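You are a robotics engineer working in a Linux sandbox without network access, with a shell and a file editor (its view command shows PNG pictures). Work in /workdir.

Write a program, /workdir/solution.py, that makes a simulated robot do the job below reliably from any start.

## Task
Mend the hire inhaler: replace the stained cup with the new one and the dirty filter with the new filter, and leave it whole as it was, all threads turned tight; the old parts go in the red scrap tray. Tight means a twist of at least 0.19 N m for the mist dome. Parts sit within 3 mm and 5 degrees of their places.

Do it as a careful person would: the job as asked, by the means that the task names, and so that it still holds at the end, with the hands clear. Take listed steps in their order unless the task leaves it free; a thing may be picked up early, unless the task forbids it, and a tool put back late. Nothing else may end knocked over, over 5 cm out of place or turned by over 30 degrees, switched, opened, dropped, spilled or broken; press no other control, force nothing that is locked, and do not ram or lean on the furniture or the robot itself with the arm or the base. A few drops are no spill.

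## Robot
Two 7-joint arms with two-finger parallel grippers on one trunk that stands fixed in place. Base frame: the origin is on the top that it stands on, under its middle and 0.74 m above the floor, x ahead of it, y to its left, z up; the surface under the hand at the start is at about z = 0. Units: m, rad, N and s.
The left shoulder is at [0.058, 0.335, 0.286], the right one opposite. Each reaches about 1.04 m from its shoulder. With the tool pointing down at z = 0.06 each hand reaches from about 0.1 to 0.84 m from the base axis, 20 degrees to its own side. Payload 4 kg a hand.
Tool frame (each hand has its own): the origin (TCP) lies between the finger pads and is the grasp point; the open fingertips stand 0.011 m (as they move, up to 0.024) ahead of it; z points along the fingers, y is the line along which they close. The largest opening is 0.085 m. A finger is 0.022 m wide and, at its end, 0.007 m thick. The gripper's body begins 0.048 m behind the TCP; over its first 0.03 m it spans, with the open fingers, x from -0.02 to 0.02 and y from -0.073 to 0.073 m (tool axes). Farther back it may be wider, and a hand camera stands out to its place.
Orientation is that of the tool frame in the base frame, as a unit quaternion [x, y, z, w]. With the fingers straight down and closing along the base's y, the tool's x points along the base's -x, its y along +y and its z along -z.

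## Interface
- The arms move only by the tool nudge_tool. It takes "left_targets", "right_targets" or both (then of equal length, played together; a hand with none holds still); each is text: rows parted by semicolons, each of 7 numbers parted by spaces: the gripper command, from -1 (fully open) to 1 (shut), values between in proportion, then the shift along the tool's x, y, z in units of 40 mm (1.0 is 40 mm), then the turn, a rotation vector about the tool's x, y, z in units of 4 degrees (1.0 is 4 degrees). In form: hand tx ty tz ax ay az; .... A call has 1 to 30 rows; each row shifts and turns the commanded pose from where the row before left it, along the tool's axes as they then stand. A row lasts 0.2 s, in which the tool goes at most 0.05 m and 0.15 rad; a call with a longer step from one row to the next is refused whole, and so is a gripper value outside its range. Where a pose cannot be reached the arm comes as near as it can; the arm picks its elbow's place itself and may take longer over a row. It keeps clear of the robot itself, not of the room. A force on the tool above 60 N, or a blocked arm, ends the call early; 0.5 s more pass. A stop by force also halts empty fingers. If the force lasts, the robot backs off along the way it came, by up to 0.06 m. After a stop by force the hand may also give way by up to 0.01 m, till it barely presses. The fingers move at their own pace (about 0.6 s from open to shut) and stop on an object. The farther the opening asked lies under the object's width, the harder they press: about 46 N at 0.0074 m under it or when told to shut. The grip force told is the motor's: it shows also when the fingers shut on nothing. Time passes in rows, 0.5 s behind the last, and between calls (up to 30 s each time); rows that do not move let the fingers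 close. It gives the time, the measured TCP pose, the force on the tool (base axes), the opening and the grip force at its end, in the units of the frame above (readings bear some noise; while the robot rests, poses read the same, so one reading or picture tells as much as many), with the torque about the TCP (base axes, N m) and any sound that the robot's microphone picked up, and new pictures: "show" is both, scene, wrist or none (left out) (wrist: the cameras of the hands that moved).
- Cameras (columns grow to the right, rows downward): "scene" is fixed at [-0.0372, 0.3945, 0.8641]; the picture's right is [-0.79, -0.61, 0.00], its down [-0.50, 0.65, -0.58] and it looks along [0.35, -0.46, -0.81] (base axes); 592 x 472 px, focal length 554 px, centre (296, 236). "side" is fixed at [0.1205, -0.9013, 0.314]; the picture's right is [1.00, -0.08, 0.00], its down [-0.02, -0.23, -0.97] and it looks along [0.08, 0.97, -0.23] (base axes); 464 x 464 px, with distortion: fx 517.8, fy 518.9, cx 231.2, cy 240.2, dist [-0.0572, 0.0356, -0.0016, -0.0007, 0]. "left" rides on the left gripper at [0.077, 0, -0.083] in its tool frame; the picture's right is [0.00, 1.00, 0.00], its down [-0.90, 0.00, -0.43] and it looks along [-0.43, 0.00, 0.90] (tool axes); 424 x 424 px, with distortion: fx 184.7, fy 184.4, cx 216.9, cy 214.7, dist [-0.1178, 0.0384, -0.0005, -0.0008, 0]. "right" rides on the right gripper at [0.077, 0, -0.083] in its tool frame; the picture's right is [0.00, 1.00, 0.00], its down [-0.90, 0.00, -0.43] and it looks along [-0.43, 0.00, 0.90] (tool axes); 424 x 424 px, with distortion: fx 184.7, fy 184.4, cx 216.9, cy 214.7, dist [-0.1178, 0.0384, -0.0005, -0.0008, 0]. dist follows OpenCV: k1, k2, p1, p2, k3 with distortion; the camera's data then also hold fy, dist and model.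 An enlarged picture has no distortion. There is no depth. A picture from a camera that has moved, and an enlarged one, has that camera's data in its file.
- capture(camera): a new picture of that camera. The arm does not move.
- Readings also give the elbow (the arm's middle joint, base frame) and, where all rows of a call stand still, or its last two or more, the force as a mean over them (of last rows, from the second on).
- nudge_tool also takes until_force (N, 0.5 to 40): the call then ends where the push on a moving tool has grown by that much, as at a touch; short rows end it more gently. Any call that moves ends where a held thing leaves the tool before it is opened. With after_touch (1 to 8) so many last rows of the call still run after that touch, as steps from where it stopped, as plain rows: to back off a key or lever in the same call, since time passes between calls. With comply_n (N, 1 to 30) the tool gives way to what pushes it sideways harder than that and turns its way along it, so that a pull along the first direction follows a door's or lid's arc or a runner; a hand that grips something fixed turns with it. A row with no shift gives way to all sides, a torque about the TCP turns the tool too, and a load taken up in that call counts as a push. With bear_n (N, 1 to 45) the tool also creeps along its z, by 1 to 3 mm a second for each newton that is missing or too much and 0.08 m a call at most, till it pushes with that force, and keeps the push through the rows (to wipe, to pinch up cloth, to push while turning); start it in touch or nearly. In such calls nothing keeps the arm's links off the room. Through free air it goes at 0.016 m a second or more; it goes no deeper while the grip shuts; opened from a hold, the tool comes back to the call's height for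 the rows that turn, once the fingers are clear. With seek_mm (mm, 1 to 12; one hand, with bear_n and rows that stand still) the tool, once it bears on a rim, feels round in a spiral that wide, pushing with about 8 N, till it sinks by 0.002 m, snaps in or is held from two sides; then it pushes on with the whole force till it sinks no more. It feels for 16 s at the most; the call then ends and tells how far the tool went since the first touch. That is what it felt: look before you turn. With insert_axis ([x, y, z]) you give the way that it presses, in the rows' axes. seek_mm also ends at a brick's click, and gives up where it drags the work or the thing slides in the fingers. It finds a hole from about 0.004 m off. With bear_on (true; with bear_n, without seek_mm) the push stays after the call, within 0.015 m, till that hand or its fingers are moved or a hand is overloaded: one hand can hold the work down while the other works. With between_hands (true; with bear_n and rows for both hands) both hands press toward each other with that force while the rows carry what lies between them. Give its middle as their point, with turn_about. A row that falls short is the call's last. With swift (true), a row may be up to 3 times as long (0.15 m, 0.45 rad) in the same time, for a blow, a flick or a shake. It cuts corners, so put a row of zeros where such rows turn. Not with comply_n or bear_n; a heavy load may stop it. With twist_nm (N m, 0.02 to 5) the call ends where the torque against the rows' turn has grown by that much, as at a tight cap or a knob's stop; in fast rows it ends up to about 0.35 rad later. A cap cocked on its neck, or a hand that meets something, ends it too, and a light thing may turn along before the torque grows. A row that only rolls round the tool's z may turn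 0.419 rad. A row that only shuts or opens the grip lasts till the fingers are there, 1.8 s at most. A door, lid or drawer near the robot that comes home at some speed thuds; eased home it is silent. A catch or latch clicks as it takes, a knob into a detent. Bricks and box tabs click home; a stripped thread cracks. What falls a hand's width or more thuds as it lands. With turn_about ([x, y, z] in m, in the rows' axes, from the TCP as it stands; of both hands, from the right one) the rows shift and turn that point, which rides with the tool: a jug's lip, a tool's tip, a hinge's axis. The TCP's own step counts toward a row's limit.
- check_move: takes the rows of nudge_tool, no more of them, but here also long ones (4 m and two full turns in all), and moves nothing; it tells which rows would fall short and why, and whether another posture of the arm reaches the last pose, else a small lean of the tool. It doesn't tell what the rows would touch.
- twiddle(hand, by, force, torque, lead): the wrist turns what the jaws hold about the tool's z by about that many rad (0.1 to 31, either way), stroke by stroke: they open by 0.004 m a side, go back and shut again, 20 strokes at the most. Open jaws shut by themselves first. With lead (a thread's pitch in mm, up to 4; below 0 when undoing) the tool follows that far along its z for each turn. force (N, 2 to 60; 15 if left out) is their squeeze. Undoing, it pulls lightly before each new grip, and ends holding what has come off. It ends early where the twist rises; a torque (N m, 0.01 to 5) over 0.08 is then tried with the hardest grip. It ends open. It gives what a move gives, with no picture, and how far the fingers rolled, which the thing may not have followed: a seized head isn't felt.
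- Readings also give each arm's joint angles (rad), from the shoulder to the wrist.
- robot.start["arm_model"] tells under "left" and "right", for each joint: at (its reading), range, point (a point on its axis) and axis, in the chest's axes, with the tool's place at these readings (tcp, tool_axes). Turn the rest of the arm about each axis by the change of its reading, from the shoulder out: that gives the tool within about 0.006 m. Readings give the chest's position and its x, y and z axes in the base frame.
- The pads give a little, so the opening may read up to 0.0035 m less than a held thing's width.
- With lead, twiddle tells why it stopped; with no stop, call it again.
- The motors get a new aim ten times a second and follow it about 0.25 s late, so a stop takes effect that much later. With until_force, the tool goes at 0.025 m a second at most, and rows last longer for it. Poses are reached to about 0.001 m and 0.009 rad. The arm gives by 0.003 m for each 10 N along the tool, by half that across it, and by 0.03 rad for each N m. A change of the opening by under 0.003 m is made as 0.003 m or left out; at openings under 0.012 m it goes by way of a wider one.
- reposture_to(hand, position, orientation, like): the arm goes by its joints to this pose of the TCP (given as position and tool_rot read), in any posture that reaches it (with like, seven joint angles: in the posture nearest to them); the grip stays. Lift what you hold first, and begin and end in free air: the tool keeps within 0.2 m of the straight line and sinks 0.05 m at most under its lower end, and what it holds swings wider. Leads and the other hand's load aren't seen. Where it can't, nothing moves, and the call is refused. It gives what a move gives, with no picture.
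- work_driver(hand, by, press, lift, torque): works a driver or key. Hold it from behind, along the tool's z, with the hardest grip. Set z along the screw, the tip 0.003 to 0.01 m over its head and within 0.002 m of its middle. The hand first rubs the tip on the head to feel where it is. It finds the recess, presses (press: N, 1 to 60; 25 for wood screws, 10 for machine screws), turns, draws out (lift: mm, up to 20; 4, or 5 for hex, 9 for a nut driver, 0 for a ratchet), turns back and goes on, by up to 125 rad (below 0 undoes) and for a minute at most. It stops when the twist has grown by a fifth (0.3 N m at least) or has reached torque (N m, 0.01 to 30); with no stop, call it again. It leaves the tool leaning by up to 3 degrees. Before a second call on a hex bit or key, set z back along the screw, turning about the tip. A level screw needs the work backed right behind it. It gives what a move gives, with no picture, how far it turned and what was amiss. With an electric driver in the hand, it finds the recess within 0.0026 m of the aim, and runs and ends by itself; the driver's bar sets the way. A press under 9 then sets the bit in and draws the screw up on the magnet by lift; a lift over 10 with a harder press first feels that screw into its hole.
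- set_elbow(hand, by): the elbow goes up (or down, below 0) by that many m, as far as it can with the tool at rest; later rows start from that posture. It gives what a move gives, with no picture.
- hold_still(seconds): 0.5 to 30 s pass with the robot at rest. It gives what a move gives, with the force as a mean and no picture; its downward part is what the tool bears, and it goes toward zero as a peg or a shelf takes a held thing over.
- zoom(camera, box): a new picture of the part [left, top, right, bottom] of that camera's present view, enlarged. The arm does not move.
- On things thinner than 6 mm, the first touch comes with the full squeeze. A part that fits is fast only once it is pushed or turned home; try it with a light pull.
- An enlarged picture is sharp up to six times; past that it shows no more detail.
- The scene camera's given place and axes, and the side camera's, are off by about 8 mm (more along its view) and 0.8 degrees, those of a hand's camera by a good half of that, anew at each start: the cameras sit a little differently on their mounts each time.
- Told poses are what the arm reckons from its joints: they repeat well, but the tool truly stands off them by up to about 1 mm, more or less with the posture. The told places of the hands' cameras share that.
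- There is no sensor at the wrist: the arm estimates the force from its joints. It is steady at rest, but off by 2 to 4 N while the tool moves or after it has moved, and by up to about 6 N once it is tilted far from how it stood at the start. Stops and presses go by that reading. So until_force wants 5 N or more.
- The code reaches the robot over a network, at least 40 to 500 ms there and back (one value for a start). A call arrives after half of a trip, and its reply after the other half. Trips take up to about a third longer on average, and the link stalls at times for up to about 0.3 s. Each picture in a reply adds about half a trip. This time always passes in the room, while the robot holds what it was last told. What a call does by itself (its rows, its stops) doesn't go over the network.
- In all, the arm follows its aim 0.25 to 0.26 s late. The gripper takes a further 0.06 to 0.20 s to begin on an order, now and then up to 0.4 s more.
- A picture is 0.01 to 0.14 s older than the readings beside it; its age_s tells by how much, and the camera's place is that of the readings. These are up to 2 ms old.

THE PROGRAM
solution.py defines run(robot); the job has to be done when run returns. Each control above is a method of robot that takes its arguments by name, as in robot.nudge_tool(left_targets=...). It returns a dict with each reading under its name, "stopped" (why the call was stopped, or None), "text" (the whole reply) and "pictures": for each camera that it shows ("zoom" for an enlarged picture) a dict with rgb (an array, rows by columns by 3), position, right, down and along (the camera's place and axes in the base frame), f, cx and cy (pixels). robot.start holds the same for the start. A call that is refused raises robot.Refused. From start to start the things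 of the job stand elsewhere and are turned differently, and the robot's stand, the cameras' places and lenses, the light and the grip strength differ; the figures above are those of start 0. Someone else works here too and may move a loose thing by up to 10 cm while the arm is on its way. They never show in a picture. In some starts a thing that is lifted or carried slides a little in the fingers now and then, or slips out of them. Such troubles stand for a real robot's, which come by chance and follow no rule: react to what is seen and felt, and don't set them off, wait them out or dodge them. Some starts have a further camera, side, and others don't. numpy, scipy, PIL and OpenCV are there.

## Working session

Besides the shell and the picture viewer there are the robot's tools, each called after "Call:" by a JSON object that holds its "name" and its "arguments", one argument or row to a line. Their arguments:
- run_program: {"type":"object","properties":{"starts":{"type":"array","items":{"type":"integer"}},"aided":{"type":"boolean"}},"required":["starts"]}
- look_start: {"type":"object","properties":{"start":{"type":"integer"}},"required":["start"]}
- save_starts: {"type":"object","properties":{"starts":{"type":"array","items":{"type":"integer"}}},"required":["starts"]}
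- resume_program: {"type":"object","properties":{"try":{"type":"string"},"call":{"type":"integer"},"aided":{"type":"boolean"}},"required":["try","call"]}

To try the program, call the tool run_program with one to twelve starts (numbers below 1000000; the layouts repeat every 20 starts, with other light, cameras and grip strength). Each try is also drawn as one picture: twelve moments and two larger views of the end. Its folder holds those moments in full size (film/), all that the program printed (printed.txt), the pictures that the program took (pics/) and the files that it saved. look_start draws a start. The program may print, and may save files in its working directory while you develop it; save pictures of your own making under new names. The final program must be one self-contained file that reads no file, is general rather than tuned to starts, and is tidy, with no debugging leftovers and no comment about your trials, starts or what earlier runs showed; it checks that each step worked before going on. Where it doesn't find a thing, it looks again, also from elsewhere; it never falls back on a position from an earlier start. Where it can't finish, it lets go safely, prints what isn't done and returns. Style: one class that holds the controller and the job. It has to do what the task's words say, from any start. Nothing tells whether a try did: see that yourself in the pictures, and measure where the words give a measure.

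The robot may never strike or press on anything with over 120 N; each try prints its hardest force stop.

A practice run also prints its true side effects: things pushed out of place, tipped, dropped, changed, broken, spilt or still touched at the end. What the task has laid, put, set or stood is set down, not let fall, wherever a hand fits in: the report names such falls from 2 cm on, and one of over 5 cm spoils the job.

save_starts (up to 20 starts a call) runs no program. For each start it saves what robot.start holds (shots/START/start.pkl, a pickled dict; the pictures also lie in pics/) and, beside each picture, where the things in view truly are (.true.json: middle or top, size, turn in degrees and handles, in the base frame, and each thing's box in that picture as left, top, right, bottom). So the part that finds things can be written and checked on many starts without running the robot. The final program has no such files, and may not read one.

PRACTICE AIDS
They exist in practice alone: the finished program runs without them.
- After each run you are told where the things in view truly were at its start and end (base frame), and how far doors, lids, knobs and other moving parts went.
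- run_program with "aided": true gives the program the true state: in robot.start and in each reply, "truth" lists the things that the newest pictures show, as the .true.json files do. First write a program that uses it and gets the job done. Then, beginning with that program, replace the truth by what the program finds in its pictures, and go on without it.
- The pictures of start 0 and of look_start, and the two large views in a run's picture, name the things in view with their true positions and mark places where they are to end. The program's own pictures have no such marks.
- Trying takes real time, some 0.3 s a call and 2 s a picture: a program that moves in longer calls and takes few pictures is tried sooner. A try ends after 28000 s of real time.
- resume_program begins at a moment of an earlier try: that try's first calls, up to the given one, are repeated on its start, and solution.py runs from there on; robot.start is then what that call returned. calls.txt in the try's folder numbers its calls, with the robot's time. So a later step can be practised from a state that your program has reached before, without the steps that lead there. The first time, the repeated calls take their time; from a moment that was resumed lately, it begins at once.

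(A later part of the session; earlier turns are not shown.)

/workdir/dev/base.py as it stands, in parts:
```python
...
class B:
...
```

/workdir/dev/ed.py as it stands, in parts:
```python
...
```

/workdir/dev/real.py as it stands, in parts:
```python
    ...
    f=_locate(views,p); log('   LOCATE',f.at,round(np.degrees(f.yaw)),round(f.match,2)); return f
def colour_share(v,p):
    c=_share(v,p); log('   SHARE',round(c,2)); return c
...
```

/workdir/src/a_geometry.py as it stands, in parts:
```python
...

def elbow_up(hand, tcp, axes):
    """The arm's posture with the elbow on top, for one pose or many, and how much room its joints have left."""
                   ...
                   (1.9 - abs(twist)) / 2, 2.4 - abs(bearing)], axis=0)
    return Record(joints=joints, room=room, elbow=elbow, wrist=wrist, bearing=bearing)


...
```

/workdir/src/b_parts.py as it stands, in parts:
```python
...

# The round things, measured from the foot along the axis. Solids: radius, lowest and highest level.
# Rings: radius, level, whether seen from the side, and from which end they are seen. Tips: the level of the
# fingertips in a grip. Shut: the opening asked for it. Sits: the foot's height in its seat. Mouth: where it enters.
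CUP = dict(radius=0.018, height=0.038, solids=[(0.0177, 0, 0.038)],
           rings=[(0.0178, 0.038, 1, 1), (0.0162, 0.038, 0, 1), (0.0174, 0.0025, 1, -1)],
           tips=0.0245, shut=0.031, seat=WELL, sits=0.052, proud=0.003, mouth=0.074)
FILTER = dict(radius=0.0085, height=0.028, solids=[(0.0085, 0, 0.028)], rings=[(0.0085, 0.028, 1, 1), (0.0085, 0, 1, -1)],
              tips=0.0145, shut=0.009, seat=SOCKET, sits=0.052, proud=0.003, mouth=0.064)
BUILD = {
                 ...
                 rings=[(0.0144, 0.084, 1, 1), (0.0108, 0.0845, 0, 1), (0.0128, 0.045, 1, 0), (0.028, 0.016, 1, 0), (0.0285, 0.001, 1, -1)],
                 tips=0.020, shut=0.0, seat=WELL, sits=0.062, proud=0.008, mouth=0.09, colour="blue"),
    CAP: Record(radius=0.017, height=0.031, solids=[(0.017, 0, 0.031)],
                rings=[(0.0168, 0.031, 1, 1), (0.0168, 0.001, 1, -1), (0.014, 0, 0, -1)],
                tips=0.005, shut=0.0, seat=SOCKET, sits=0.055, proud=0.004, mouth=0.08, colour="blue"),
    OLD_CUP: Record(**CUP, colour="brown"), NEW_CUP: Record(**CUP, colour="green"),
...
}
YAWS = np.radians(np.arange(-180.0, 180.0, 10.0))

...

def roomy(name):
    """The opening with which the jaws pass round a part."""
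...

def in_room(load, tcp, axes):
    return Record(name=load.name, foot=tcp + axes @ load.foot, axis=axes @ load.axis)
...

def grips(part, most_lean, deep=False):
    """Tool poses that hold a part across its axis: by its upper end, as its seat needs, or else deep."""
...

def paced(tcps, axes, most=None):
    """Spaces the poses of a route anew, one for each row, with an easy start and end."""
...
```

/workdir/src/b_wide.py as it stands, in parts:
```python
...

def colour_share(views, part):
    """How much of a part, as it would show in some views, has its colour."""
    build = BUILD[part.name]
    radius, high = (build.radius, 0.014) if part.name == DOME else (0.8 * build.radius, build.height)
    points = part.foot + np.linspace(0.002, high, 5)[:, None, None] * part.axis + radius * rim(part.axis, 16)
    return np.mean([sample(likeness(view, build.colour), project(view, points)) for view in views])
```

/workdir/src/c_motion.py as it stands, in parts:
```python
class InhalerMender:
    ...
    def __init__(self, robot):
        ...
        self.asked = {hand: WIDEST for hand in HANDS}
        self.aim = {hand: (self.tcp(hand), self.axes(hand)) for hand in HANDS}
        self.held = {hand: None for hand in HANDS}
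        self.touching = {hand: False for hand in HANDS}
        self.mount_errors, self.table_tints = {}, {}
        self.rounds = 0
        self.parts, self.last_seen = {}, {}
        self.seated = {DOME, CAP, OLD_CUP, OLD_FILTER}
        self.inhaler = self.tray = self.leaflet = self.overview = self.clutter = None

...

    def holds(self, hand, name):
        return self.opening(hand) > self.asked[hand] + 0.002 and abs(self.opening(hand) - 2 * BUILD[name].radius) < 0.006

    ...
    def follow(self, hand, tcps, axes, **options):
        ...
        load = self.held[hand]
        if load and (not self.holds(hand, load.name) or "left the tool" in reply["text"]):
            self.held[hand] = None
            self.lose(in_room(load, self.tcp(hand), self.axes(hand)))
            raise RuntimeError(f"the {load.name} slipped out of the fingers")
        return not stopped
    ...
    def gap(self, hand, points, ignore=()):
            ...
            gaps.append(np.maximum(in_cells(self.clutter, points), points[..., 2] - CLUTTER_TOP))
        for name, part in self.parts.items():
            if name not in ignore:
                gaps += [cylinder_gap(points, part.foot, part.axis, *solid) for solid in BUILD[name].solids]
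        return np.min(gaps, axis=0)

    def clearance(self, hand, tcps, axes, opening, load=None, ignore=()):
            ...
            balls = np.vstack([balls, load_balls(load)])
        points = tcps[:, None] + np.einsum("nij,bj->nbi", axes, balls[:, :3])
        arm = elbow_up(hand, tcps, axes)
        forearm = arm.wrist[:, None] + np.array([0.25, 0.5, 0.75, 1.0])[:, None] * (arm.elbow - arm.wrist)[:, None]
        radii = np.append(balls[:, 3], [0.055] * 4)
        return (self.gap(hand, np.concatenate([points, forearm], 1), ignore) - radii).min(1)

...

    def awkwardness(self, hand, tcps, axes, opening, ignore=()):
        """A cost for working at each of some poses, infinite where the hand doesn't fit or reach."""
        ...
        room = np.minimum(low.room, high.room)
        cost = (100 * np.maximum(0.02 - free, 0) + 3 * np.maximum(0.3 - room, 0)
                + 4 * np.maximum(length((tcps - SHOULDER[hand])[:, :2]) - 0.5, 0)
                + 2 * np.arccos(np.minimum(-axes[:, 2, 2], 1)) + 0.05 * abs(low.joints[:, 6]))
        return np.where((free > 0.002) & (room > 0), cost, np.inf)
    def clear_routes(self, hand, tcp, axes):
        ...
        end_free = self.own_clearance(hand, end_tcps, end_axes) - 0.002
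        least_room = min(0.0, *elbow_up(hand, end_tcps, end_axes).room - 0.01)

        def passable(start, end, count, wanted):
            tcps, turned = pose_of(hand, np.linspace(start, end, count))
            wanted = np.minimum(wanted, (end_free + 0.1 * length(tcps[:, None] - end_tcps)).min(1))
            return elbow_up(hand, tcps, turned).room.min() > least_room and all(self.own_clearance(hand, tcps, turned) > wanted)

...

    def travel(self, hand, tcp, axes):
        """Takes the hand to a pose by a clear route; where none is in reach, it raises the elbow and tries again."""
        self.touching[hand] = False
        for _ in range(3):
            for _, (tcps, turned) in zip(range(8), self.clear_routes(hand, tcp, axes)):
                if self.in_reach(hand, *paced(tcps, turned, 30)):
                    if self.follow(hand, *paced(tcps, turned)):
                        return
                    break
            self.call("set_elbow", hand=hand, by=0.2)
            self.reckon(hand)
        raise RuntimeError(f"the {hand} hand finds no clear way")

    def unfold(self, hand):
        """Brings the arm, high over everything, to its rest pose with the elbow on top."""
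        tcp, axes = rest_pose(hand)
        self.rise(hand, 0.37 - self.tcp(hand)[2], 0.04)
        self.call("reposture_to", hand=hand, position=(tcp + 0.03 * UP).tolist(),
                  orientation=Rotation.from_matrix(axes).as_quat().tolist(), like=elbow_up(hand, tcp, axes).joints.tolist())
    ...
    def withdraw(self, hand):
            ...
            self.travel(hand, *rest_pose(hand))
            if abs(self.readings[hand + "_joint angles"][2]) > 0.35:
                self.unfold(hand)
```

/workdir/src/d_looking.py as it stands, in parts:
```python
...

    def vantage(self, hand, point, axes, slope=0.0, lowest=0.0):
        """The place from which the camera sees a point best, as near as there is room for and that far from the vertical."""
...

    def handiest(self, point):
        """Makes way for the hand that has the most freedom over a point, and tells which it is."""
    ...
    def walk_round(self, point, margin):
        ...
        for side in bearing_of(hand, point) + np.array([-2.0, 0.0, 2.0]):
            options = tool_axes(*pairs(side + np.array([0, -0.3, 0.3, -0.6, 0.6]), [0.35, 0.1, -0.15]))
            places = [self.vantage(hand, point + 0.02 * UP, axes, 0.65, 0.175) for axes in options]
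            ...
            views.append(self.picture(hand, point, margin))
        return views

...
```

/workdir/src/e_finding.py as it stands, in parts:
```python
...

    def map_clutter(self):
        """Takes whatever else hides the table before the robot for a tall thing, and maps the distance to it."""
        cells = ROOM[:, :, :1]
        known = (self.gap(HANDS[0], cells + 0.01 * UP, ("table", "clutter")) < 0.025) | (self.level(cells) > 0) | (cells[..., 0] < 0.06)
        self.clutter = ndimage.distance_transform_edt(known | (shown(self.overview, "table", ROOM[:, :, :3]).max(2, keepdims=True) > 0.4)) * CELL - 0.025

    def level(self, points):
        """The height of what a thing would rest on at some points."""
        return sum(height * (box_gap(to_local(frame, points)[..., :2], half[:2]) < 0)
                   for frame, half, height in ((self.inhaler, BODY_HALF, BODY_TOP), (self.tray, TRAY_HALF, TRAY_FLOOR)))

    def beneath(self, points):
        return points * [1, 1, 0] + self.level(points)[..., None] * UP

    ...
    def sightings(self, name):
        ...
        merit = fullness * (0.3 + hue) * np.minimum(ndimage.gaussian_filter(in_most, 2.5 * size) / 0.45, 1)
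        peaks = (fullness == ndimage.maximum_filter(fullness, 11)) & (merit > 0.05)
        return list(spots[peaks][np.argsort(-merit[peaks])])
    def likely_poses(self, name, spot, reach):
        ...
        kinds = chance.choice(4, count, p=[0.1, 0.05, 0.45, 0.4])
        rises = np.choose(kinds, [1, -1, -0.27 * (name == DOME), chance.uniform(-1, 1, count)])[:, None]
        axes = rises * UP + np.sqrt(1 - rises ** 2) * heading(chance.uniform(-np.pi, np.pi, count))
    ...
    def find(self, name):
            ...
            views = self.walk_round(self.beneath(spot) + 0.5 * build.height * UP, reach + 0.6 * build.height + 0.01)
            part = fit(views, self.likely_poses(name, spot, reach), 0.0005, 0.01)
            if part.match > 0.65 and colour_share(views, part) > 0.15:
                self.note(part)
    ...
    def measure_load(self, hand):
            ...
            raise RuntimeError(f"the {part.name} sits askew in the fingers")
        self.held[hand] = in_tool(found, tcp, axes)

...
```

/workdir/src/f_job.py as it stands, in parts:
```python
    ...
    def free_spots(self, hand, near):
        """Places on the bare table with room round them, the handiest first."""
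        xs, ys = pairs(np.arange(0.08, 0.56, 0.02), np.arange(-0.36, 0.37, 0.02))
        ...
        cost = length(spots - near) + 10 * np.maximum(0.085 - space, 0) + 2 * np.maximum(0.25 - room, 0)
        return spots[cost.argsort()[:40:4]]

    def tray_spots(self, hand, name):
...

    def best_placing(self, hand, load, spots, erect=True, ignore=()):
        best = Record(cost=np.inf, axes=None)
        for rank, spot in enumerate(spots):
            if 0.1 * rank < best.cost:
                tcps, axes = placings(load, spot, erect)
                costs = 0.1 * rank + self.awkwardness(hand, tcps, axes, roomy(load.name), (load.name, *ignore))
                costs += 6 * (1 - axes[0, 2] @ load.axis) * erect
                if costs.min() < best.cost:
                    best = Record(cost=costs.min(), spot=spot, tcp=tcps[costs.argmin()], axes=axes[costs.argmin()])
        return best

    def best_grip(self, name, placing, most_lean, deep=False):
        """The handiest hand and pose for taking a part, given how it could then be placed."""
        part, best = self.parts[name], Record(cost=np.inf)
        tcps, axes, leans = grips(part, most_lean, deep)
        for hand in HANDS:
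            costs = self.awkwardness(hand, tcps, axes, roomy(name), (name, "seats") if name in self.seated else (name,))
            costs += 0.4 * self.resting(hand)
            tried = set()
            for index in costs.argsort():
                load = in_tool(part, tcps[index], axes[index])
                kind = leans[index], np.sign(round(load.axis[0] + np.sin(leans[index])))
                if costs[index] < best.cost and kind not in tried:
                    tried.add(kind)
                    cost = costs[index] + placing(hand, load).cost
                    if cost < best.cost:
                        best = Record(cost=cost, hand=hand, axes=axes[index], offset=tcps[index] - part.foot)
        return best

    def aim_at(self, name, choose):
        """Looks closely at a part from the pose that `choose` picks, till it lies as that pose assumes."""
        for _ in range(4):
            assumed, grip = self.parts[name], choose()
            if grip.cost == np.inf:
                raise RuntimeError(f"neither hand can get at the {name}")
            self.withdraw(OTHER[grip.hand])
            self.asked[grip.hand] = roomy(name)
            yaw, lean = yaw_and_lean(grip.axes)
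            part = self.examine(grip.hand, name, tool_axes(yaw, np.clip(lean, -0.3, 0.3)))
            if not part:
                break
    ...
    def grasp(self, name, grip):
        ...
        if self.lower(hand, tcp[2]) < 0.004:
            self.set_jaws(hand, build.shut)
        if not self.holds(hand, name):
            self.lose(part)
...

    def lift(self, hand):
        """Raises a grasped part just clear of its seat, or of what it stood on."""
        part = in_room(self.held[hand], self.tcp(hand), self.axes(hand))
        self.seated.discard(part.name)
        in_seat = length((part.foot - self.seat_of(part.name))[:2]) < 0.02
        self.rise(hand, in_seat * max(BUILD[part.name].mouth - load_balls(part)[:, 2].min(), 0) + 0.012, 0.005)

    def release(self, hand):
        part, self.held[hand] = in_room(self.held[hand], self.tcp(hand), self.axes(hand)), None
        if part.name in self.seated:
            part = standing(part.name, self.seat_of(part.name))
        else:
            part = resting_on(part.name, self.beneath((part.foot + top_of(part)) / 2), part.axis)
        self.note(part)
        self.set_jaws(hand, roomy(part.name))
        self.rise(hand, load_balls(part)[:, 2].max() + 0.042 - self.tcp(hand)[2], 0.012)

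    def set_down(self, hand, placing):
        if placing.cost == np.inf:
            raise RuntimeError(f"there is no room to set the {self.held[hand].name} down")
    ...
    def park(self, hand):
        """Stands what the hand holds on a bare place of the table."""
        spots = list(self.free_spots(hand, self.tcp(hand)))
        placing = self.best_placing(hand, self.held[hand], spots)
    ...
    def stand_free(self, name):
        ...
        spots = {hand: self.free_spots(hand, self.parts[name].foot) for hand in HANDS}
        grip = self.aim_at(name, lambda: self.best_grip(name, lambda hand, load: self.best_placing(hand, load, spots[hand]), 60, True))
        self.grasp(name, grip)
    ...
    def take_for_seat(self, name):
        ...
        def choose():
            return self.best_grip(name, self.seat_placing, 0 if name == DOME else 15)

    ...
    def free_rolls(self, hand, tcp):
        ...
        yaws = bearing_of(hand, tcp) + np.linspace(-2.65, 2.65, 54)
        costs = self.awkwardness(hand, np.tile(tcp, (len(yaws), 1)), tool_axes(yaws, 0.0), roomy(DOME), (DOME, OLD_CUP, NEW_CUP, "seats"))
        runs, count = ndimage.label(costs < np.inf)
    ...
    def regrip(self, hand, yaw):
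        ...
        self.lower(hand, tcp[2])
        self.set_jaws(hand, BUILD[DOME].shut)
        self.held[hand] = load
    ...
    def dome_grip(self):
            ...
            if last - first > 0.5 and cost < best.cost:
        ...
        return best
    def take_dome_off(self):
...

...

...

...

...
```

```bash
cd /workdir && cp -r src /workdir/dev/src_024 && cd dev && python3 - <<'E'
from ed import *
# parts
block(P,'# The round things','CUP = dict','''# The round things, measured from the foot along the axis. Solids: radius, lowest and highest level.
# Rings: radius, level, whether seen from the side, and from which end they are seen. Tips: the level of the fingertips
# in the usual grip. Stations: levels for other grips. Squeeze: how far under its width the jaws are asked to shut.
# Sits: the foot's height in its seat. Proud: how much higher it may rest there at first. Mouth: where it enters.
''')
sub(P,'tips=0.0245, shut=0.031,','tips=0.0245, stations=(0.019, 0.029, 0.009), squeeze=0.005,')
sub(P,'tips=0.0145, shut=0.009,','tips=0.0145, stations=(0.015, 0.023, 0.005), squeeze=0.008,')
sub(P,'tips=0.020, shut=0.0,','tips=0.020, stations=(0.024, 0.01, 0.066, 0.076), squeeze=WIDEST,\n                ')
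sub(P,'tips=0.005, shut=0.0,','tips=0.005, stations=(0.016, 0.025, 0.006), squeeze=WIDEST,\n             ')
block(P,'def roomy(name)','def in_room','''def girth(name):
    return 2 * BUILD[name].radius


def roomy(width):
    """The opening with which the jaws pass round something of that width."""
    return width + 0.013


def part_gap(points, part):
    return np.min([cylinder_gap(points, part.foot, part.axis, *solid) for solid in BUILD[part.name].solids], axis=0)


def in_tool(part, tcp, axes, width):
    """A part's pose in the tool frame, once the jaws have centred it and set it square."""
    axis = part.axis @ axes
    axis = unit(axis * ([0, 1, 0] if abs(axis[1]) > 0.7 else [1, 0, 1]))
    centre = (middle(part) - tcp) @ axes * [1, 0, 1]
    return Record(name=part.name, foot=centre - length(middle(part) - part.foot) * axis, axis=axis, width=width)


''')
block(P,'def grips(','def paced','''def grip_poses(lowest, width, yaws, leans, cost=0.0):
    """Tool poses in which the fingers, shut on something of that width, reach down to a point."""
    yaws, leans = pairs(yaws, leans)
    axes = tool_axes(yaws, leans)
    pads = lowest + (0.009 * abs(np.sin(leans)) + 0.007 * np.cos(leans))[:, None] * UP
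    return Record(tcps=pads - (tip_reach(width) - 0.007) * axes[:, :, 2], axes=axes, width=width, costs=cost + 0 * leans)


def usual_grips(part):
    """Poses that hold an upright part by its upper end, as its seat needs."""
    leans = [0.0] if part.name == DOME else np.radians(np.arange(-15.0, 16.0, 5.0))
    return grip_poses(part.foot + BUILD[part.name].tips * part.axis, girth(part.name), YAWS, leans)


def other_grips(part):
    """Kinds of poses that hold a part however it lies: across its axis at several stations, or by its two ends."""
    build, leans, kinds = BUILD[part.name], np.radians(np.arange(-60.0, 61.0, 7.5)), []
    along = np.arctan2(part.axis[1], part.axis[0]) + np.array([0, np.pi])
    for rank, station in enumerate(build.stations):
        radius = next(radius for radius, _, high in build.solids if station < high)
        for depth, cost in ((min(0.011, radius - 0.002), rank), (0.005, rank + 1.5)):
            kinds.append(grip_poses(part.foot + station * part.axis - depth * UP, 2 * radius,
                                    YAWS if abs(part.axis[2]) > np.cos(0.2) else along, leans, cost))
    if abs(part.axis[2]) < 0.15 and part.name != DOME:
        for aside in (0, -0.007, 0.007):
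            lowest = middle(part) + aside * np.cross(UP, part.axis) - (build.radius - 0.002) * UP
            kinds.append(grip_poses(lowest, build.height, along + np.pi / 2, leans, 2 + 200 * abs(aside)))
    for kind in kinds:
        balls = hand_balls(roomy(kind.width))
        kind.costs[(part_gap(carried(balls, kind.tcps, kind.axes), part) < balls[:, 3] + 0.002).any(1)] = np.inf
    return kinds


def placings(load, point):
    """Tool poses that rest a held part on a point: on its foot, its side or its head, as the wrist allows."""
    tilts = [0, DOME_TILT, -DOME_TILT] if load.name == DOME else np.pi / 2 * np.arange(4)
    leans = wrap(np.arctan2(-load.axis[0], -load.axis[2]) + np.array(tilts))
    axes = tool_axes(*pairs(YAWS, leans[abs(leans) <= max(1.1, abs(leans).min())]))
    hang = (axes[:, 2] @ load_balls(load)[:, :3].T).min(1)
    return point - (axes @ middle(load)) * [1, 1, 0] - hang[:, None] * UP, axes


''')
sub(P,"YAWS = np.radians(","DOME_TILT = np.radians(106.0)\nYAWS = np.radians(")
sub(A,'def elbow_up(','''def carried(balls, tcps, axes):
    """Where the middles of some balls are in each of many tool poses."""
    return tcps[:, None] + np.einsum("nij,bj->nbi", axes, balls[:, :3])


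def elbow_up(''')
sub(A,"return Record(joints=joints, room=room, elbow=elbow, wrist=wrist, bearing=bearing)","return Record(joints=joints, room=room, flex=flex, elbow=elbow, wrist=wrist)")
# motion
sub(C,"        self.rounds = 0\n","        self.dead_ends = {hand: [] for hand in HANDS}\n        self.rounds = 0\n")
sub(C,"        self.seated = {DOME, CAP, OLD_CUP, OLD_FILTER}\n","        self.seated, self.fallen = {DOME, CAP, OLD_CUP, OLD_FILTER}, set()\n")
sub(C,'''    def holds(self, hand, name):
        return self.opening(hand) > self.asked[hand] + 0.002 and abs(self.opening(hand) - 2 * BUILD[name].radius) < 0.006''','''    def holds(self, hand, width):
        return self.opening(hand) > self.asked[hand] + 0.002 and abs(self.opening(hand) - width) < 0.006''')
sub(C,"not self.holds(hand, load.name)","not self.holds(hand, load.width)")
sub(C,'''            self.held[hand] = None
            self.lose(''','''            self.held[hand] = None
            self.fallen |= {load.name} - self.seated
            self.lose(''')
sub(C,'''        for name, part in self.parts.items():
            if name not in ignore:
                gaps += [cylinder_gap(points, part.foot, part.axis, *solid) for solid in BUILD[name].solids]
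        return np.min(gaps, axis=0)''','''        return np.min(gaps + [part_gap(points, part) for name, part in self.parts.items() if name not in ignore], axis=0)''')
sub(C,'''        points = tcps[:, None] + np.einsum("nij,bj->nbi", axes, balls[:, :3])
''','')
sub(C,"np.concatenate([points, forearm], 1)","np.concatenate([carried(balls, tcps, axes), forearm], 1)")
sub(C,'''    def awkwardness(''','''    def misgiving(self, hand, tcps, axes):
        """A cost for poses like those to which the hand has found no way before."""
        return sum(np.exp(-(length(tcps - tcp) / 0.15) ** 2 - ((axes - turned) ** 2).sum((-2, -1)) / 0.5) for tcp, turned in self.dead_ends[hand])

    def awkwardness(''')
sub(C,'''        cost = (100 * np.maximum(0.02 - free, 0) + 3 * np.maximum(0.3 - room, 0)
                + 4 * np.maximum(length((tcps - SHOULDER[hand])[:, :2]) - 0.5, 0)
''','''        cost = (100 * np.maximum(0.02 - free, 0) + 3 * np.maximum(0.3 - room, 0) + 2 * np.maximum(0.4 - low.flex, 0)
                + 4 * np.maximum(length((tcps - SHOULDER[hand])[:, :2]) - 0.5, 0) + 10 * self.misgiving(hand, tcps, axes)
''')
sub(C,'''        least_room = min(0.0, *elbow_up(hand, end_tcps, end_axes).room - 0.01)
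''','''        end_arm = elbow_up(hand, end_tcps, end_axes)
        least_room, least_flex = min(0.0, *end_arm.room - 0.01), min(0.3, *end_arm.flex * 0.7)
''')
sub(C,'''            wanted = np.minimum(wanted, (end_free + 0.1 * length(tcps[:, None] - end_tcps)).min(1))
            return elbow_up(hand, tcps, turned).room.min() > least_room and all(''','''            arm, wanted = elbow_up(hand, tcps, turned), np.minimum(wanted, (end_free + 0.1 * length(tcps[:, None] - end_tcps)).min(1))
            return arm.room.min() > least_room and arm.flex.min() > least_flex and all(''')
block(C,'    def travel(','    def unfold','''    def travel(self, hand, tcp, axes):
        """Takes the hand to a pose by a clear route; where none is in reach, it mends the arm's posture and tries again."""
        self.touching[hand] = False
        for tries in range(3):
            if tries == 2 and self.resting(OTHER[hand]) and not self.resting(hand):
                self.unfold(hand)
            elif tries:
                self.call("set_elbow", hand=hand, by=0.2)
                self.reckon(hand)
            for _, (tcps, turned) in zip(range(8), self.clear_routes(hand, tcp, axes)):
                if self.in_reach(hand, *paced(tcps, turned, 30)):
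                    if self.follow(hand, *paced(tcps, turned)):
                        return
                    break
        self.dead_ends[hand].append((tcp, axes))
        raise RuntimeError(f"the {hand} hand finds no clear way")

''')
sub(C,'''            if abs(self.readings[hand + "_joint angles"][2]) > 0.35:
''','''            angles = self.readings[hand + "_joint angles"]
            if abs(angles[2]) > 0.35 or angles[5] < 0:
''')
# looking
block(D,'    def vantage(','    def handiest','''    def vantage(self, hand, point, options, slope=0.0, lowest=0.0):
        """The pose, with the first axes that will do, from which the camera sees a point best: near, and that far from the vertical."""
        slants, distances = pairs(np.radians(np.arange(-12.0, 29.0, 4.0)), np.arange(0.13, 0.45, 0.02))
        rays, places = np.column_stack([-np.sin(slants), 0 * slants, np.cos(slants)]), []
        for rank, axes in enumerate(options):
            tcps = point - (CAMERA_AT + distances[:, None] * rays) @ axes.T
            turned = np.broadcast_to(axes, (len(tcps), 3, 3))
            sight = self.gap(hand, point - np.linspace(0.04, 0.12, 9)[:, None, None] * rays @ axes.T, ("clutter",)).min(0)
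            cost = (0.015 * rank + distances + 0.2 * abs(slants + yaw_and_lean(axes)[1] - slope) + 10 * np.maximum(0.015 - sight, 0)
                    + 30 * np.maximum(0.015 - self.own_clearance(hand, tcps, turned), 0) + 30 * np.maximum(lowest - tcps[:, 2], 0)
                    + 20 * np.maximum(0.03 - elbow_up(hand, tcps, turned).room, 0) + 0.5 * self.misgiving(hand, tcps, turned))
            places.append(Record(cost=cost.min(), tcp=tcps[cost.argmin()], axes=axes))
            if cost.min() < 0.25:
                break
        return min(places, key=lambda place: place.cost)

    def peer(self, hand, points, axes, margin):
        """A close view of some points from above, with the hand turned as given if it can be."""
        points, (yaw, lean) = np.atleast_2d(points), yaw_and_lean(axes)
        options = tool_axes(*pairs(yaw + np.array([0, -0.5, 0.5]), [np.clip(lean, -0.3, 0.3), 0.0, -0.2, 0.2]))
        place = self.vantage(hand, np.append(points[:, :2].mean(0), points[:, 2].max()), options)
        self.travel(hand, place.tcp, place.axes)
        return self.picture(hand, points, margin)

''')
block(D,'            options = tool_axes(*pairs(side','        return views','''            options = tool_axes(*pairs(side + np.array([0, -0.3, 0.3, -0.6, 0.6, -1.0, 1.0]), [0.35, 0.1, -0.15]))
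            place = self.vantage(hand, point + 0.02 * UP, options, 0.65, 0.175)
            if place.cost < 0.8:
                self.travel(hand, place.tcp, place.axes)
                views.append(self.picture(hand, point, margin))
''')
# finding
block(E,'    def map_clutter','    def level','''    def map_clutter(self):
        """Maps the distance to whatever else hides the table before the robot, be it low or tall."""
        floor = ROOM[:, :, :1]
        known = (self.gap(HANDS[0], floor + 0.01 * UP, ("table", "clutter")) < 0.025) | (self.level(floor) > 0) | (floor[..., 0] < 0.06)
        bare = shown(self.overview, "table", ROOM[:, :, :3]).max(2, keepdims=True) > 0.4
        self.clutter = ndimage.distance_transform_edt(known | bare | (ROOM[..., 2] > 0.07) & self.nothing_tall(floor)) * CELL - 0.025

    def nothing_tall(self, spots):
        """Whether the table shows through the air a hand's width over each of some spots."""
        air = spots[..., None, :] * [1, 1, 0] + np.linspace(0.095, 0.135, 5)[:, None] * UP
        return ((shown(self.overview, "table", air.reshape(len(air), -1, 3)) > 0.4).reshape(air.shape[:-1]).mean(-1) > 0.7) | (self.level(spots) > 0)

''')
sub(E,"& (merit > 0.05)","& (merit > 0.05) & self.nothing_tall(spots)")
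sub(E,"-0.27 * (name == DOME)","np.cos(DOME_TILT) * (name == DOME)")
sub(E,'''            part = fit(views, self.likely_poses(name, spot, reach), 0.0005, 0.01)
            if part.match > 0.65 and colour_share(views, part) > 0.15:''','''            part = views and fit(views, self.likely_poses(name, spot, reach), 0.0005, 0.01)
            if part and part.match > (0.7 if name in FILTERS else 0.88) and colour_share(views, part) > 0.25:''')
sub(E,"in_tool(found, tcp, axes)","in_tool(found, tcp, axes, self.held[hand].width)")
block(W,'def colour_share',None,'''def colour_share(views, part):
    """How much of the side that a part turns to each of some views has its colour."""
    build, shares = BUILD[part.name], []
    levels, round_it = np.linspace(0.003, 0.014 if part.name == DOME else build.height - 0.003, 5), rim(part.axis, 24)
    for view in views:
        facing = round_it[np.argsort(round_it @ (part.foot - view.position))[:7]]
        points = part.foot + levels[:, None, None] * part.axis + build.radius * facing
        shares.append(sample(likeness(view, build.colour), project(view, points)))
    return np.mean(shares)
''')
E
cat > t_share.py <<'E'
from views import *
import re
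for f in sorted(glob.glob('/workdir/runs/024*/views.pkl')):
    V=pickle.load(open(f,'rb')); i=0
    while i<len(V):
        if 'walk_round' in V[i]['who'] and i+3<len(V):
            g=V[i:i+3]; nxt=V[i+3]; i+=3
            new=[n for n in nxt['parts'] if n not in g[0]['parts']]
            if new and 'overlook' not in nxt['who']:
                p=nxt['parts'][new[0]]; views=[x['view'] for x in g]; own=BUILD[p.name].colour; out={}
                for c in('blue','green','brown','white','dark'):
                    BUILD[p.name].colour=c; out[c[:2]]=round(float(colour_share(views,p)),2)
                BUILD[p.name].colour=own
                print(f[-13:-10],p.name,round(p.axis[2],1),out)
        else: i+=1
E
OMP_NUM_THREADS=1 python3 t_share.py | tr -d "'"
```

```text
100 filter cap 1.0 {bl: 0.85, gr: 0.0, br: 0.0, wh: 0.0, da: 0.0}
100 new cup 0.0 {bl: 0.0, gr: 0.94, br: 0.0, wh: 0.0, da: 0.0}
101 stained cup 0.0 {bl: 0.0, gr: 0.0, br: 0.62, wh: 0.01, da: 0.0}
101 filter cap -0.0 {bl: 0.99, gr: 0.0, br: 0.0, wh: 0.0, da: 0.0}
101 new cup 1.0 {bl: 0.0, gr: 0.53, br: 0.0, wh: 0.0, da: 0.0}
101 dirty filter 1.0 {bl: 0.0, gr: 0.0, br: 0.0, wh: 0.28, da: 0.55}
102 mist dome 0.9 {bl: 0.67, gr: 0.0, br: 0.0, wh: 0.14, da: 0.0}
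102 mist dome 0.9 {bl: 0.73, gr: 0.0, br: 0.0, wh: 0.11, da: 0.0}
102 mist dome 0.9 {bl: 0.69, gr: 0.0, br: 0.0, wh: 0.11, da: 0.0}
102 mist dome 0.9 {bl: 0.69, gr: 0.0, br: 0.0, wh: 0.12, da: 0.0}
102 mist dome 0.9 {bl: 0.58, gr: 0.0, br: 0.0, wh: 0.35, da: 0.0}
103 mist dome -0.3 {bl: 0.94, gr: 0.0, br: 0.0, wh: 0.01, da: 0.0}
103 stained cup 1.0 {bl: 0.53, gr: 0.0, br: 0.25, wh: 0.0, da: 0.0}
104 mist dome -0.3 {bl: 1.0, gr: 0.0, br: 0.0, wh: 0.0, da: 0.0}
104 stained cup 1.0 {bl: 0.0, gr: 0.0, br: 0.15, wh: 0.0, da: 0.0}
104 filter cap 0.0 {bl: 1.0, gr: 0.0, br: 0.0, wh: 0.0, da: 0.0}
104 mist dome 0.9 {bl: 0.63, gr: 0.0, br: 0.0, wh: 0.01, da: 0.01}
104 mist dome 0.9 {bl: 0.83, gr: 0.03, br: 0.0, wh: 0.0, da: 0.0}
104 mist dome 0.9 {bl: 0.81, gr: 0.0, br: 0.0, wh: 0.0, da: 0.0}
104 mist dome 0.9 {bl: 0.83, gr: 0.03, br: 0.0, wh: 0.0, da: 0.0}
105 mist dome 1.0 {bl: 0.64, gr: 0.0, br: 0.0, wh: 0.02, da: 0.01}
105 stained cup -0.0 {bl: 0.0, gr: 0.0, br: 0.63, wh: 0.0, da: 0.0}
105 filter cap 0.0 {bl: 0.99, gr: 0.0, br: 0.0, wh: 0.0, da: 0.0}
105 new filter 0.0 {bl: 0.0, gr: 0.0, br: 0.0, wh: 0.98, da: 0.0}
106 stained cup 0.0 {bl: 0.0, gr: 0.0, br: 0.64, wh: 0.0, da: 0.0}
106 filter cap -0.0 {bl: 1.0, gr: 0.0, br: 0.0, wh: 0.0, da: 0.0}
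106 new cup -0.0 {bl: 0.0, gr: 0.93, br: 0.0, wh: 0.0, da: 0.0}
108 filter cap -1.0 {bl: 0.53, gr: 0.0, br: 0.0, wh: 0.28, da: 0.03}
108 new cup -1.0 {bl: 0.0, gr: 0.69, br: 0.0, wh: 0.0, da: 0.0}
108 dirty filter 0.0 {bl: 0.0, gr: 0.0, br: 0.0, wh: 0.08, da: 0.85}
108 new filter 0.0 {bl: 0.0, gr: 0.0, br: 0.0, wh: 0.97, da: 0.01}
108 new filter 0.0 {bl: 0.0, gr: 0.0, br: 0.0, wh: 0.97, da: 0.01}
109 mist dome 1.0 {bl: 0.85, gr: 0.0, br: 0.0, wh: 0.0, da: 0.0}
109 filter cap -1.0 {bl: 0.58, gr: 0.0, br: 0.0, wh: 0.03, da: 0.03}
109 new cup -0.0 {bl: 0.0, gr: 0.91, br: 0.0, wh: 0.0, da: 0.0}
109 new cup -1.0 {bl: 0.0, gr: 0.88, br: 0.0, wh: 0.0, da: 0.0}
110 mist dome -0.3 {bl: 0.98, gr: 0.0, br: 0.0, wh: 0.0, da: 0.0}
110 new cup -1.0 {bl: 0.0, gr: 0.79, br: 0.0, wh: 0.0, da: 0.0}
110 new cup 1.0 {bl: 0.0, gr: 0.34, br: 0.0, wh: 0.12, da: 0.0}
111 mist dome -0.3 {bl: 1.0, gr: 0.0, br: 0.0, wh: 0.0, da: 0.0}
111 stained cup 0.6 {bl: 0.02, gr: 0.0, br: 0.57, wh: 0.04, da: 0.01}
111 mist dome 0.9 {bl: 0.83, gr: 0.0, br: 0.0, wh: 0.0, da: 0.0}
111 mist dome 0.9 {bl: 0.54, gr: 0.03, br: 0.0, wh: 0.02, da: 0.03}
111 mist dome 0.9 {bl: 0.74, gr: 0.0, br: 0.0, wh: 0.0, da: 0.0}
```

```bash
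cd /workdir/dev && python3 - <<'E'
from ed import *
block(W,'def colour_share',None,'''def colour_share(views, part):
    """How much of a band round a part has its colour, on the side that is turned to each of some views."""
    build, round_it, shares = BUILD[part.name], rim(part.axis, 24), []
    levels = np.linspace(0.003, 0.013, 5) + (part.name != DOME) * (build.height - 0.015)
    for view in views:
        facing = round_it[np.argsort(round_it @ (part.foot - view.position))[:7]]
        points = part.foot + levels[:, None, None] * part.axis + 0.95 * build.radius * facing
        shares.append(sample(likeness(view, build.colour), project(view, points)))
    return np.mean(shares)
''')
E
OMP_NUM_THREADS=1 python3 t_share.py | tr -d "'" | grep -v 'dome 0.9'
```

```text
100 filter cap 1.0 {bl: 0.93, gr: 0.0, br: 0.0, wh: 0.0, da: 0.0}
100 new cup 0.0 {bl: 0.0, gr: 0.93, br: 0.0, wh: 0.0, da: 0.0}
101 stained cup 0.0 {bl: 0.0, gr: 0.0, br: 0.43, wh: 0.04, da: 0.0}
101 filter cap -0.0 {bl: 0.99, gr: 0.0, br: 0.0, wh: 0.0, da: 0.0}
101 new cup 1.0 {bl: 0.0, gr: 0.93, br: 0.0, wh: 0.0, da: 0.0}
101 dirty filter 1.0 {bl: 0.0, gr: 0.0, br: 0.0, wh: 0.01, da: 0.93}
103 mist dome -0.3 {bl: 0.99, gr: 0.0, br: 0.0, wh: 0.0, da: 0.0}
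103 stained cup 1.0 {bl: 0.0, gr: 0.0, br: 0.54, wh: 0.0, da: 0.0}
104 mist dome -0.3 {bl: 1.0, gr: 0.0, br: 0.0, wh: 0.0, da: 0.0}
104 stained cup 1.0 {bl: 0.0, gr: 0.0, br: 0.26, wh: 0.0, da: 0.0}
104 filter cap 0.0 {bl: 1.0, gr: 0.0, br: 0.0, wh: 0.0, da: 0.0}
105 mist dome 1.0 {bl: 0.61, gr: 0.0, br: 0.0, wh: 0.0, da: 0.01}
105 stained cup -0.0 {bl: 0.0, gr: 0.0, br: 0.38, wh: 0.05, da: 0.0}
105 filter cap 0.0 {bl: 0.99, gr: 0.0, br: 0.0, wh: 0.0, da: 0.0}
105 new filter 0.0 {bl: 0.0, gr: 0.0, br: 0.0, wh: 0.98, da: 0.0}
106 stained cup 0.0 {bl: 0.0, gr: 0.0, br: 0.37, wh: 0.04, da: 0.0}
106 filter cap -0.0 {bl: 1.0, gr: 0.0, br: 0.0, wh: 0.0, da: 0.0}
106 new cup -0.0 {bl: 0.0, gr: 0.93, br: 0.0, wh: 0.0, da: 0.0}
108 filter cap -1.0 {bl: 0.56, gr: 0.0, br: 0.0, wh: 0.32, da: 0.0}
108 new cup -1.0 {bl: 0.0, gr: 0.93, br: 0.0, wh: 0.0, da: 0.0}
108 dirty filter 0.0 {bl: 0.0, gr: 0.0, br: 0.0, wh: 0.12, da: 0.79}
108 new filter 0.0 {bl: 0.0, gr: 0.0, br: 0.0, wh: 0.97, da: 0.0}
108 new filter 0.0 {bl: 0.0, gr: 0.0, br: 0.0, wh: 0.97, da: 0.01}
109 mist dome 1.0 {bl: 0.84, gr: 0.0, br: 0.0, wh: 0.0, da: 0.0}
109 filter cap -1.0 {bl: 0.7, gr: 0.0, br: 0.0, wh: 0.0, da: 0.0}
109 new cup -0.0 {bl: 0.0, gr: 0.91, br: 0.0, wh: 0.0, da: 0.0}
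109 new cup -1.0 {bl: 0.0, gr: 0.95, br: 0.0, wh: 0.0, da: 0.0}
110 mist dome -0.3 {bl: 1.0, gr: 0.0, br: 0.0, wh: 0.0, da: 0.0}
110 new cup -1.0 {bl: 0.0, gr: 0.85, br: 0.0, wh: 0.0, da: 0.0}
110 new cup 1.0 {bl: 0.0, gr: 0.68, br: 0.0, wh: 0.11, da: 0.0}
111 mist dome -0.3 {bl: 1.0, gr: 0.0, br: 0.0, wh: 0.0, da: 0.0}
111 stained cup 0.6 {bl: 0.0, gr: 0.0, br: 0.47, wh: 0.0, da: 0.0}
```

```bash
cd /workdir/dev && python3 - <<'E'
from ed import *
sub(E,"colour_share(views, part) > 0.25","colour_share(views, part) > 0.13")
sub(F,'"""Places on the bare table with room round them, the handiest first."""','"""Places on the bare table with room round them, well apart, the handiest first."""')
sub(F,"        return spots[cost.argsort()[:40:4]]\n",'''        chosen = []
        for index in cost.argsort():
            if space[index] > 0.05 and all(length(spots[index] - spot) > 0.05 for spot in chosen):
                chosen.append(spots[index])
        return chosen[:20]
''')
block(F,'    def best_placing','    def aim_at','''    def best_placing(self, hand, load, spots, erect=True, ignore=()):
        """The handiest pose for resting a load on one of some spots: upright, or else lying so that the next grip can right it."""
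        best = Record(cost=np.inf, axes=None)
        for rank, spot in enumerate(spots):
            if 0.2 * rank < best.cost:
                tcps, axes = placings(load, spot)
                costs = 0.2 * rank + self.awkwardness(hand, tcps, axes, roomy(load.width), (load.name, *ignore))
                x, y, rise = (axes @ load.axis).T
                if erect and rise.min() < 0.9:
                    next_axes = tool_axes(np.arctan2(-y, -x), -0.85)
                    next_costs = self.awkwardness(hand, 0 * tcps + spot + 0.03 * UP, next_axes, roomy(girth(load.name)), (load.name,))
                    costs += 20 * (1 - (abs(rise) if load.name in FILTERS else rise)) + (abs(rise) < 0.5) * np.minimum(next_costs, 10)
                if costs.min() < best.cost:
                    best = Record(cost=costs.min(), spot=spot, tcp=tcps[costs.argmin()], axes=axes[costs.argmin()])
        return best

    def best_grip(self, name, kinds, placing):
        """The handiest hand and pose for taking a part, given how it could then be placed."""
        part, options = self.parts[name], []
        for kind in kinds(part):
            for hand in HANDS:
                costs = kind.costs + 0.4 * self.resting(hand) + self.awkwardness(
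                    hand, kind.tcps, kind.axes, roomy(kind.width), (name, "seats") if name in self.seated else (name,))
                options += [Record(cost=cost, hand=hand, axes=axes, offset=tcp - part.foot, width=kind.width)
                            for cost, tcp, axes in zip(costs, kind.tcps, kind.axes) if cost < np.inf]
        best, tried = Record(cost=np.inf), set()
        for grip in sorted(options, key=lambda grip: grip.cost):
            load = in_tool(part, part.foot + grip.offset, grip.axes, grip.width)
            hold = (grip.hand, *load.axis.round(1))
            if grip.cost < best.cost and hold not in tried:
                tried.add(hold)
                grip.cost += placing(grip.hand, load).cost
                best = grip if grip.cost < best.cost else best
        return best

''')
sub(F,'''            self.asked[grip.hand] = roomy(name)
            yaw, lean = yaw_and_lean(grip.axes)
            part = self.examine(grip.hand, name, tool_axes(yaw, np.clip(lean, -0.3, 0.3)))
''','''            self.asked[grip.hand] = roomy(grip.width)
            part = self.examine(grip.hand, name, grip.axes)
''')
sub(F,'''            self.set_jaws(hand, build.shut)
        if not self.holds(hand, name):''','''            self.set_jaws(hand, max(grip.width - build.squeeze, 0.0))
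        if not self.holds(hand, grip.width):''')
sub(F,'''self.tcp(hand), self.axes(hand))

    def lift''','''self.tcp(hand), self.axes(hand), grip.width)
        self.seated -= self.fallen & {name}
        self.fallen.discard(name)

    def lift''')
block(F,'    def lift','    def set_down','''    def lift(self, hand):
        """Raises a grasped part just clear of what it stood on, and on the inhaler clear of what it may cover."""
        part = in_room(self.held[hand], self.tcp(hand), self.axes(hand))
        self.seated.discard(part.name)
        sunk = max(BUILD[DOME].mouth - load_balls(part)[:, 2].min(), 0) * (self.level(part.foot) == BODY_TOP)
        self.rise(hand, sunk + 0.012, 0.005)

    def release(self, hand):
        load, self.held[hand] = self.held[hand], None
        part = in_room(load, self.tcp(hand), self.axes(hand))
        if part.name in self.seated:
            part = standing(part.name, self.seat_of(part.name))
        else:
            part = resting_on(part.name, self.beneath((part.foot + top_of(part)) / 2), part.axis)
        self.note(part)
        self.set_jaws(hand, roomy(load.width))
        self.rise(hand, load_balls(part)[:, 2].max() + 0.042 - self.tcp(hand)[2], 0.012)

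''')
sub(F,"spots = list(self.free_spots(hand, self.tcp(hand)))","spots = self.free_spots(hand, self.tcp(hand))")
sub(F,"self.best_grip(name, lambda hand, load: self.best_placing(hand, load, spots[hand]), 60, True))","self.best_grip(name, other_grips, lambda hand, load: self.best_placing(hand, load, spots[hand])))")
sub(F,"self.best_grip(name, self.seat_placing, 0 if name == DOME else 15)","self.best_grip(name, usual_grips, self.seat_placing)")
sub(P,"    return grip_poses(part.foot + BUILD[part.name].tips * part.axis, girth(part.name), YAWS, leans)","    return [grip_poses(part.foot + BUILD[part.name].tips * part.axis, girth(part.name), YAWS, leans)]")
sub(P,'"""Poses that hold an upright part by','"""The kind of poses that hold an upright part by')
sub(F,"roomy(DOME)","roomy(girth(DOME))",0)
sub(F,"self.set_jaws(hand, BUILD[DOME].shut)","self.set_jaws(hand, 0.0)")
sub(F,"offset=DOME_GRIP)","offset=DOME_GRIP, width=girth(DOME))")
sub(F,'''        tcps, axes, _ = grips(cap, 15)
        costs = self.awkwardness(hand, tcps, axes, roomy(CAP),''','''        kind, = usual_grips(cap)
        tcps, axes = kind.tcps, kind.axes
        costs = self.awkwardness(hand, tcps, axes, roomy(kind.width),''')
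sub(F,"hand_balls(2 * BUILD[CAP].radius)","hand_balls(kind.width)")
sub(F,'press_tcps[:, None] + np.einsum("nij,bj->nbi", press_axes, press_balls[:, :3])','carried(press_balls, press_tcps, press_axes)')
sub(F,"offset=tcps[index] - cap.foot, press_axes=","offset=tcps[index] - cap.foot, width=kind.width,\n                              press_axes=")
block(F,'    def scrap(','        hand = grip.hand\n        self.grasp(name, grip)\n        self.lift(hand)\n        self.measure_tray','''    def scrap(self, name):
        def choose():
            return self.best_grip(name, usual_grips if name in self.seated else other_grips,
                                  lambda hand, load: self.best_placing(hand, load, self.tray_spots(hand, name), erect=False))

        if self.in_tray(self.find(name)) and (name not in self.fallen or choose().cost == np.inf):
            return
        grip = self.aim_at(name, choose)
''')
sub(F,'''        if name not in self.seated:
            hand = self.take_for_seat(name)''','''        if name not in self.seated - self.fallen:
            hand = self.take_for_seat(name)''')
block(F,'    def attempt(','    def mend(','''    def unload(self):
        """Sets what a hand still holds down right below it."""
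        for hand in HANDS:
            if self.held[hand]:
                self.lower(hand, 0.0, 6)
                self.release(hand)

    def attempt(self, step, times, remedies=()):
        for _ in range(times):
            try:
                step()
                return True
            except RuntimeError as trouble:
                print(f"Trouble: {trouble}.")
                any(self.attempt(remedy, 3) for remedy in remedies)
        return False

''')
sub(F,"self.attempt(steps[0][1], 6)","self.attempt(steps[0][1], 6, (self.let_go, self.unload))")
E
cat > mc.py <<'E'
from views import *
import copy,time,collections
def world(run):
    V=pickle.load(open(f'/workdir/runs/{run}/views.pkl','rb'))
    s=stub([v['view'] for v in V[:8]])
    for h in HANDS:
        vs=[v for v in s.overview if v.hand==h]; t=table_tint(vs)
        for v in vs: v.table=t
        tcp,ax=rest_pose(h); s.readings.update({h+'_position':tcp,h+'_tool_rot':Rotation.from_matrix(ax).as_quat(),h+'_elbow':elbow_up(h,tcp,ax).elbow,h+'_joint angles':elbow_up(h,tcp,ax).joints}); s.aim[h]=tcp,ax
    s.take_stock(NEW_CUP,NEW_FILTER); return s
def fall(s,name,rng):
    while True:
        p=s.inhaler.at+np.append(rng.normal([-0.06,0],[0.08,0.14]),0); a=rng.uniform(-np.pi,np.pi)
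        tilt=DOME_TILT if name==DOME else np.pi/2
        ax=np.cos(tilt)*UP+np.sin(tilt)*heading(np.float64(a)); d=np.cross(UP,heading(np.float64(a)))
        def at(p):
            q=resting_on(name,s.beneath(p),ax); return q,s.gap('left',load_balls(q)[:,:3],(name,'table','other arm','clutter')).min()
        if s.level(p)==BODY_TOP or at(p)[1]<0: continue
        for _ in range(int(rng.exponential(0.05)/0.001)):
            if at(p+0.001*d)[1]<0: break
            p=p+0.001*d
        return at(p)
if __name__=='__main__':
    rng=np.random.default_rng(int(sys.argv[1])); T=collections.Counter(); bad=[]
    for run in sys.argv[2:]:
        s=world(run); base=copy.deepcopy(s.parts)
        for name in (DOME,CAP,NEW_CUP,NEW_FILTER):
            for k in range(5):
                s.parts=copy.deepcopy(base); s.seated-={name}; s.parts[name],g=fall(s,name,rng); t=time.time()
                grip=s.best_grip(name,other_grips,lambda h,l:Record(cost=0))
                T[name,grip.cost<np.inf]+=1
                if grip.cost==np.inf:
                    p=s.parts[name]; m=middle(p); bad.append((run,p))
                    print(run,name,m.round(3),'inh',to_local(s.inhaler,m)[:2].round(3),'ax',round(np.degrees(wrap(np.arctan2(p.axis[1],p.axis[0])-s.inhaler.yaw))),'trunk %.3f leaf %.3f'%(trunk_gap(m),leaflet_gap(to_local(s.leaflet,m))),'parts %.3f'%min(part_gap(m,q) for n,q in s.parts.items() if n!=name),'tray',s.level(m))
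    print(T); pickle.dump(bad,open(f'/tmp/bad{sys.argv[1]}.pkl','wb'))
E
export OMP_NUM_THREADS=1; (time python3 mc.py 0 024_start10{0,1,2,3,4,5}) > /tmp/a.txt 2>&1 & python3 mc.py 1 024_start10{6,7,8,9} 024_start11{0,1} > /tmp/b.txt 2>&1; wait; cat /tmp/a.txt /tmp/b.txt
```

```text
024_start100 mist dome [ 0.11 -0.02  0.03] inh [ 0.   -0.21] ax 135 trunk 0.066 leaf 0.290 parts 0.061 tray 0.0
024_start100 filter cap [0.07 0.01 0.02] inh [-0.03 -0.24] ax -125 trunk 0.026 leaf 0.315 parts 0.057 tray 0.0
024_start101 new cup [0.17 0.52 0.02] inh [-0.46 -0.16] ax 139 trunk 0.166 leaf 0.298 parts 0.354 tray 0.0
024_start101 new filter [ 0.1  -0.41  0.01] inh [ 0.47 -0.22] ax -157 trunk 0.037 leaf 0.529 parts 0.454 tray 0.0
024_start102 new filter [0.39 0.17 0.01] inh [-0.08  0.12] ax 22 trunk 0.319 leaf 0.018 parts 0.111 tray 0.0
024_start103 filter cap [ 0.11 -0.39  0.02] inh [ 0.42 -0.09] ax -169 trunk 0.026 leaf 0.329 parts 0.059 tray 0.0
024_start103 new cup [ 0.32 -0.    0.02] inh [0.03 0.11] ax 77 trunk 0.251 leaf 0.036 parts 0.102 tray 0.0
024_start103 new filter [ 0.12 -0.02  0.01] inh [ 0.05 -0.08] ax 41 trunk 0.075 leaf 0.202 parts 0.084 tray 0.0
024_start103 new filter [0.11 0.25 0.01] inh [-0.22 -0.09] ax 140 trunk 0.042 leaf 0.224 parts 0.026 tray 0.0
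024_start105 mist dome [0.33 0.23 0.03] inh [-0.14  0.01] ax -84 trunk 0.239 leaf 0.113 parts 0.079 tray 0.0
024_start105 new filter [ 0.21 -0.12  0.01] inh [ 0.2  -0.14] ax -127 trunk 0.181 leaf 0.254 parts 0.185 tray 0.0
Counter({('mist dome', np.True_): 28, ('filter cap', np.True_): 28, ('new cup', np.True_): 28, ('new filter', np.True_): 25, ('new filter', False): 5, ('mist dome', False): 2, ('filter cap', False): 2, ('new cup', False): 2})

real	1m6.662s
user	1m4.784s
sys	0m1.231s
024_start106 mist dome [ 0.27 -0.08  0.03] inh [-0.  -0.1] ax 21 trunk 0.209 leaf 0.200 parts 0.091 tray 0.0
024_start106 mist dome [0.43 0.05 0.03] inh [-0.13  0.06] ax -102 trunk 0.360 leaf 0.080 parts 0.082 tray 0.0
024_start107 mist dome [0.2  0.07 0.03] inh [-0.07 -0.1 ] ax 25 trunk 0.143 leaf 0.219 parts 0.037 tray 0.0
024_start107 new filter [ 0.36 -0.15  0.01] inh [ 0.19 -0.01] ax -76 trunk 0.297 leaf 0.142 parts 0.121 tray 0.0
024_start109 mist dome [0.28 0.09 0.03] inh [-0.02 -0.1 ] ax 24 trunk 0.226 leaf 0.230 parts 0.093 tray 0.0
024_start109 new cup [ 0.41 -0.13  0.02] inh [0.2  0.03] ax 30 trunk 0.350 leaf 0.124 parts 0.131 tray 0.004
024_start109 new filter [0.34 0.19 0.01] inh [-0.12 -0.05] ax -55 trunk 0.260 leaf 0.174 parts 0.027 tray 0.0
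024_start110 new filter [0.15 0.05 0.01] inh [-0.12 -0.02] ax -137 trunk 0.109 leaf 0.108 parts 0.075 tray 0.0
024_start111 new filter [0.15 0.56 0.01] inh [-0.48 -0.19] ax 118 trunk 0.192 leaf 0.378 parts 0.450 tray 0.0
Counter({('filter cap', np.True_): 30, ('new cup', np.True_): 29, ('mist dome', np.True_): 26, ('new filter', np.True_): 26, ('mist dome', False): 4, ('new filter', False): 4, ('new cup', False): 1})
```

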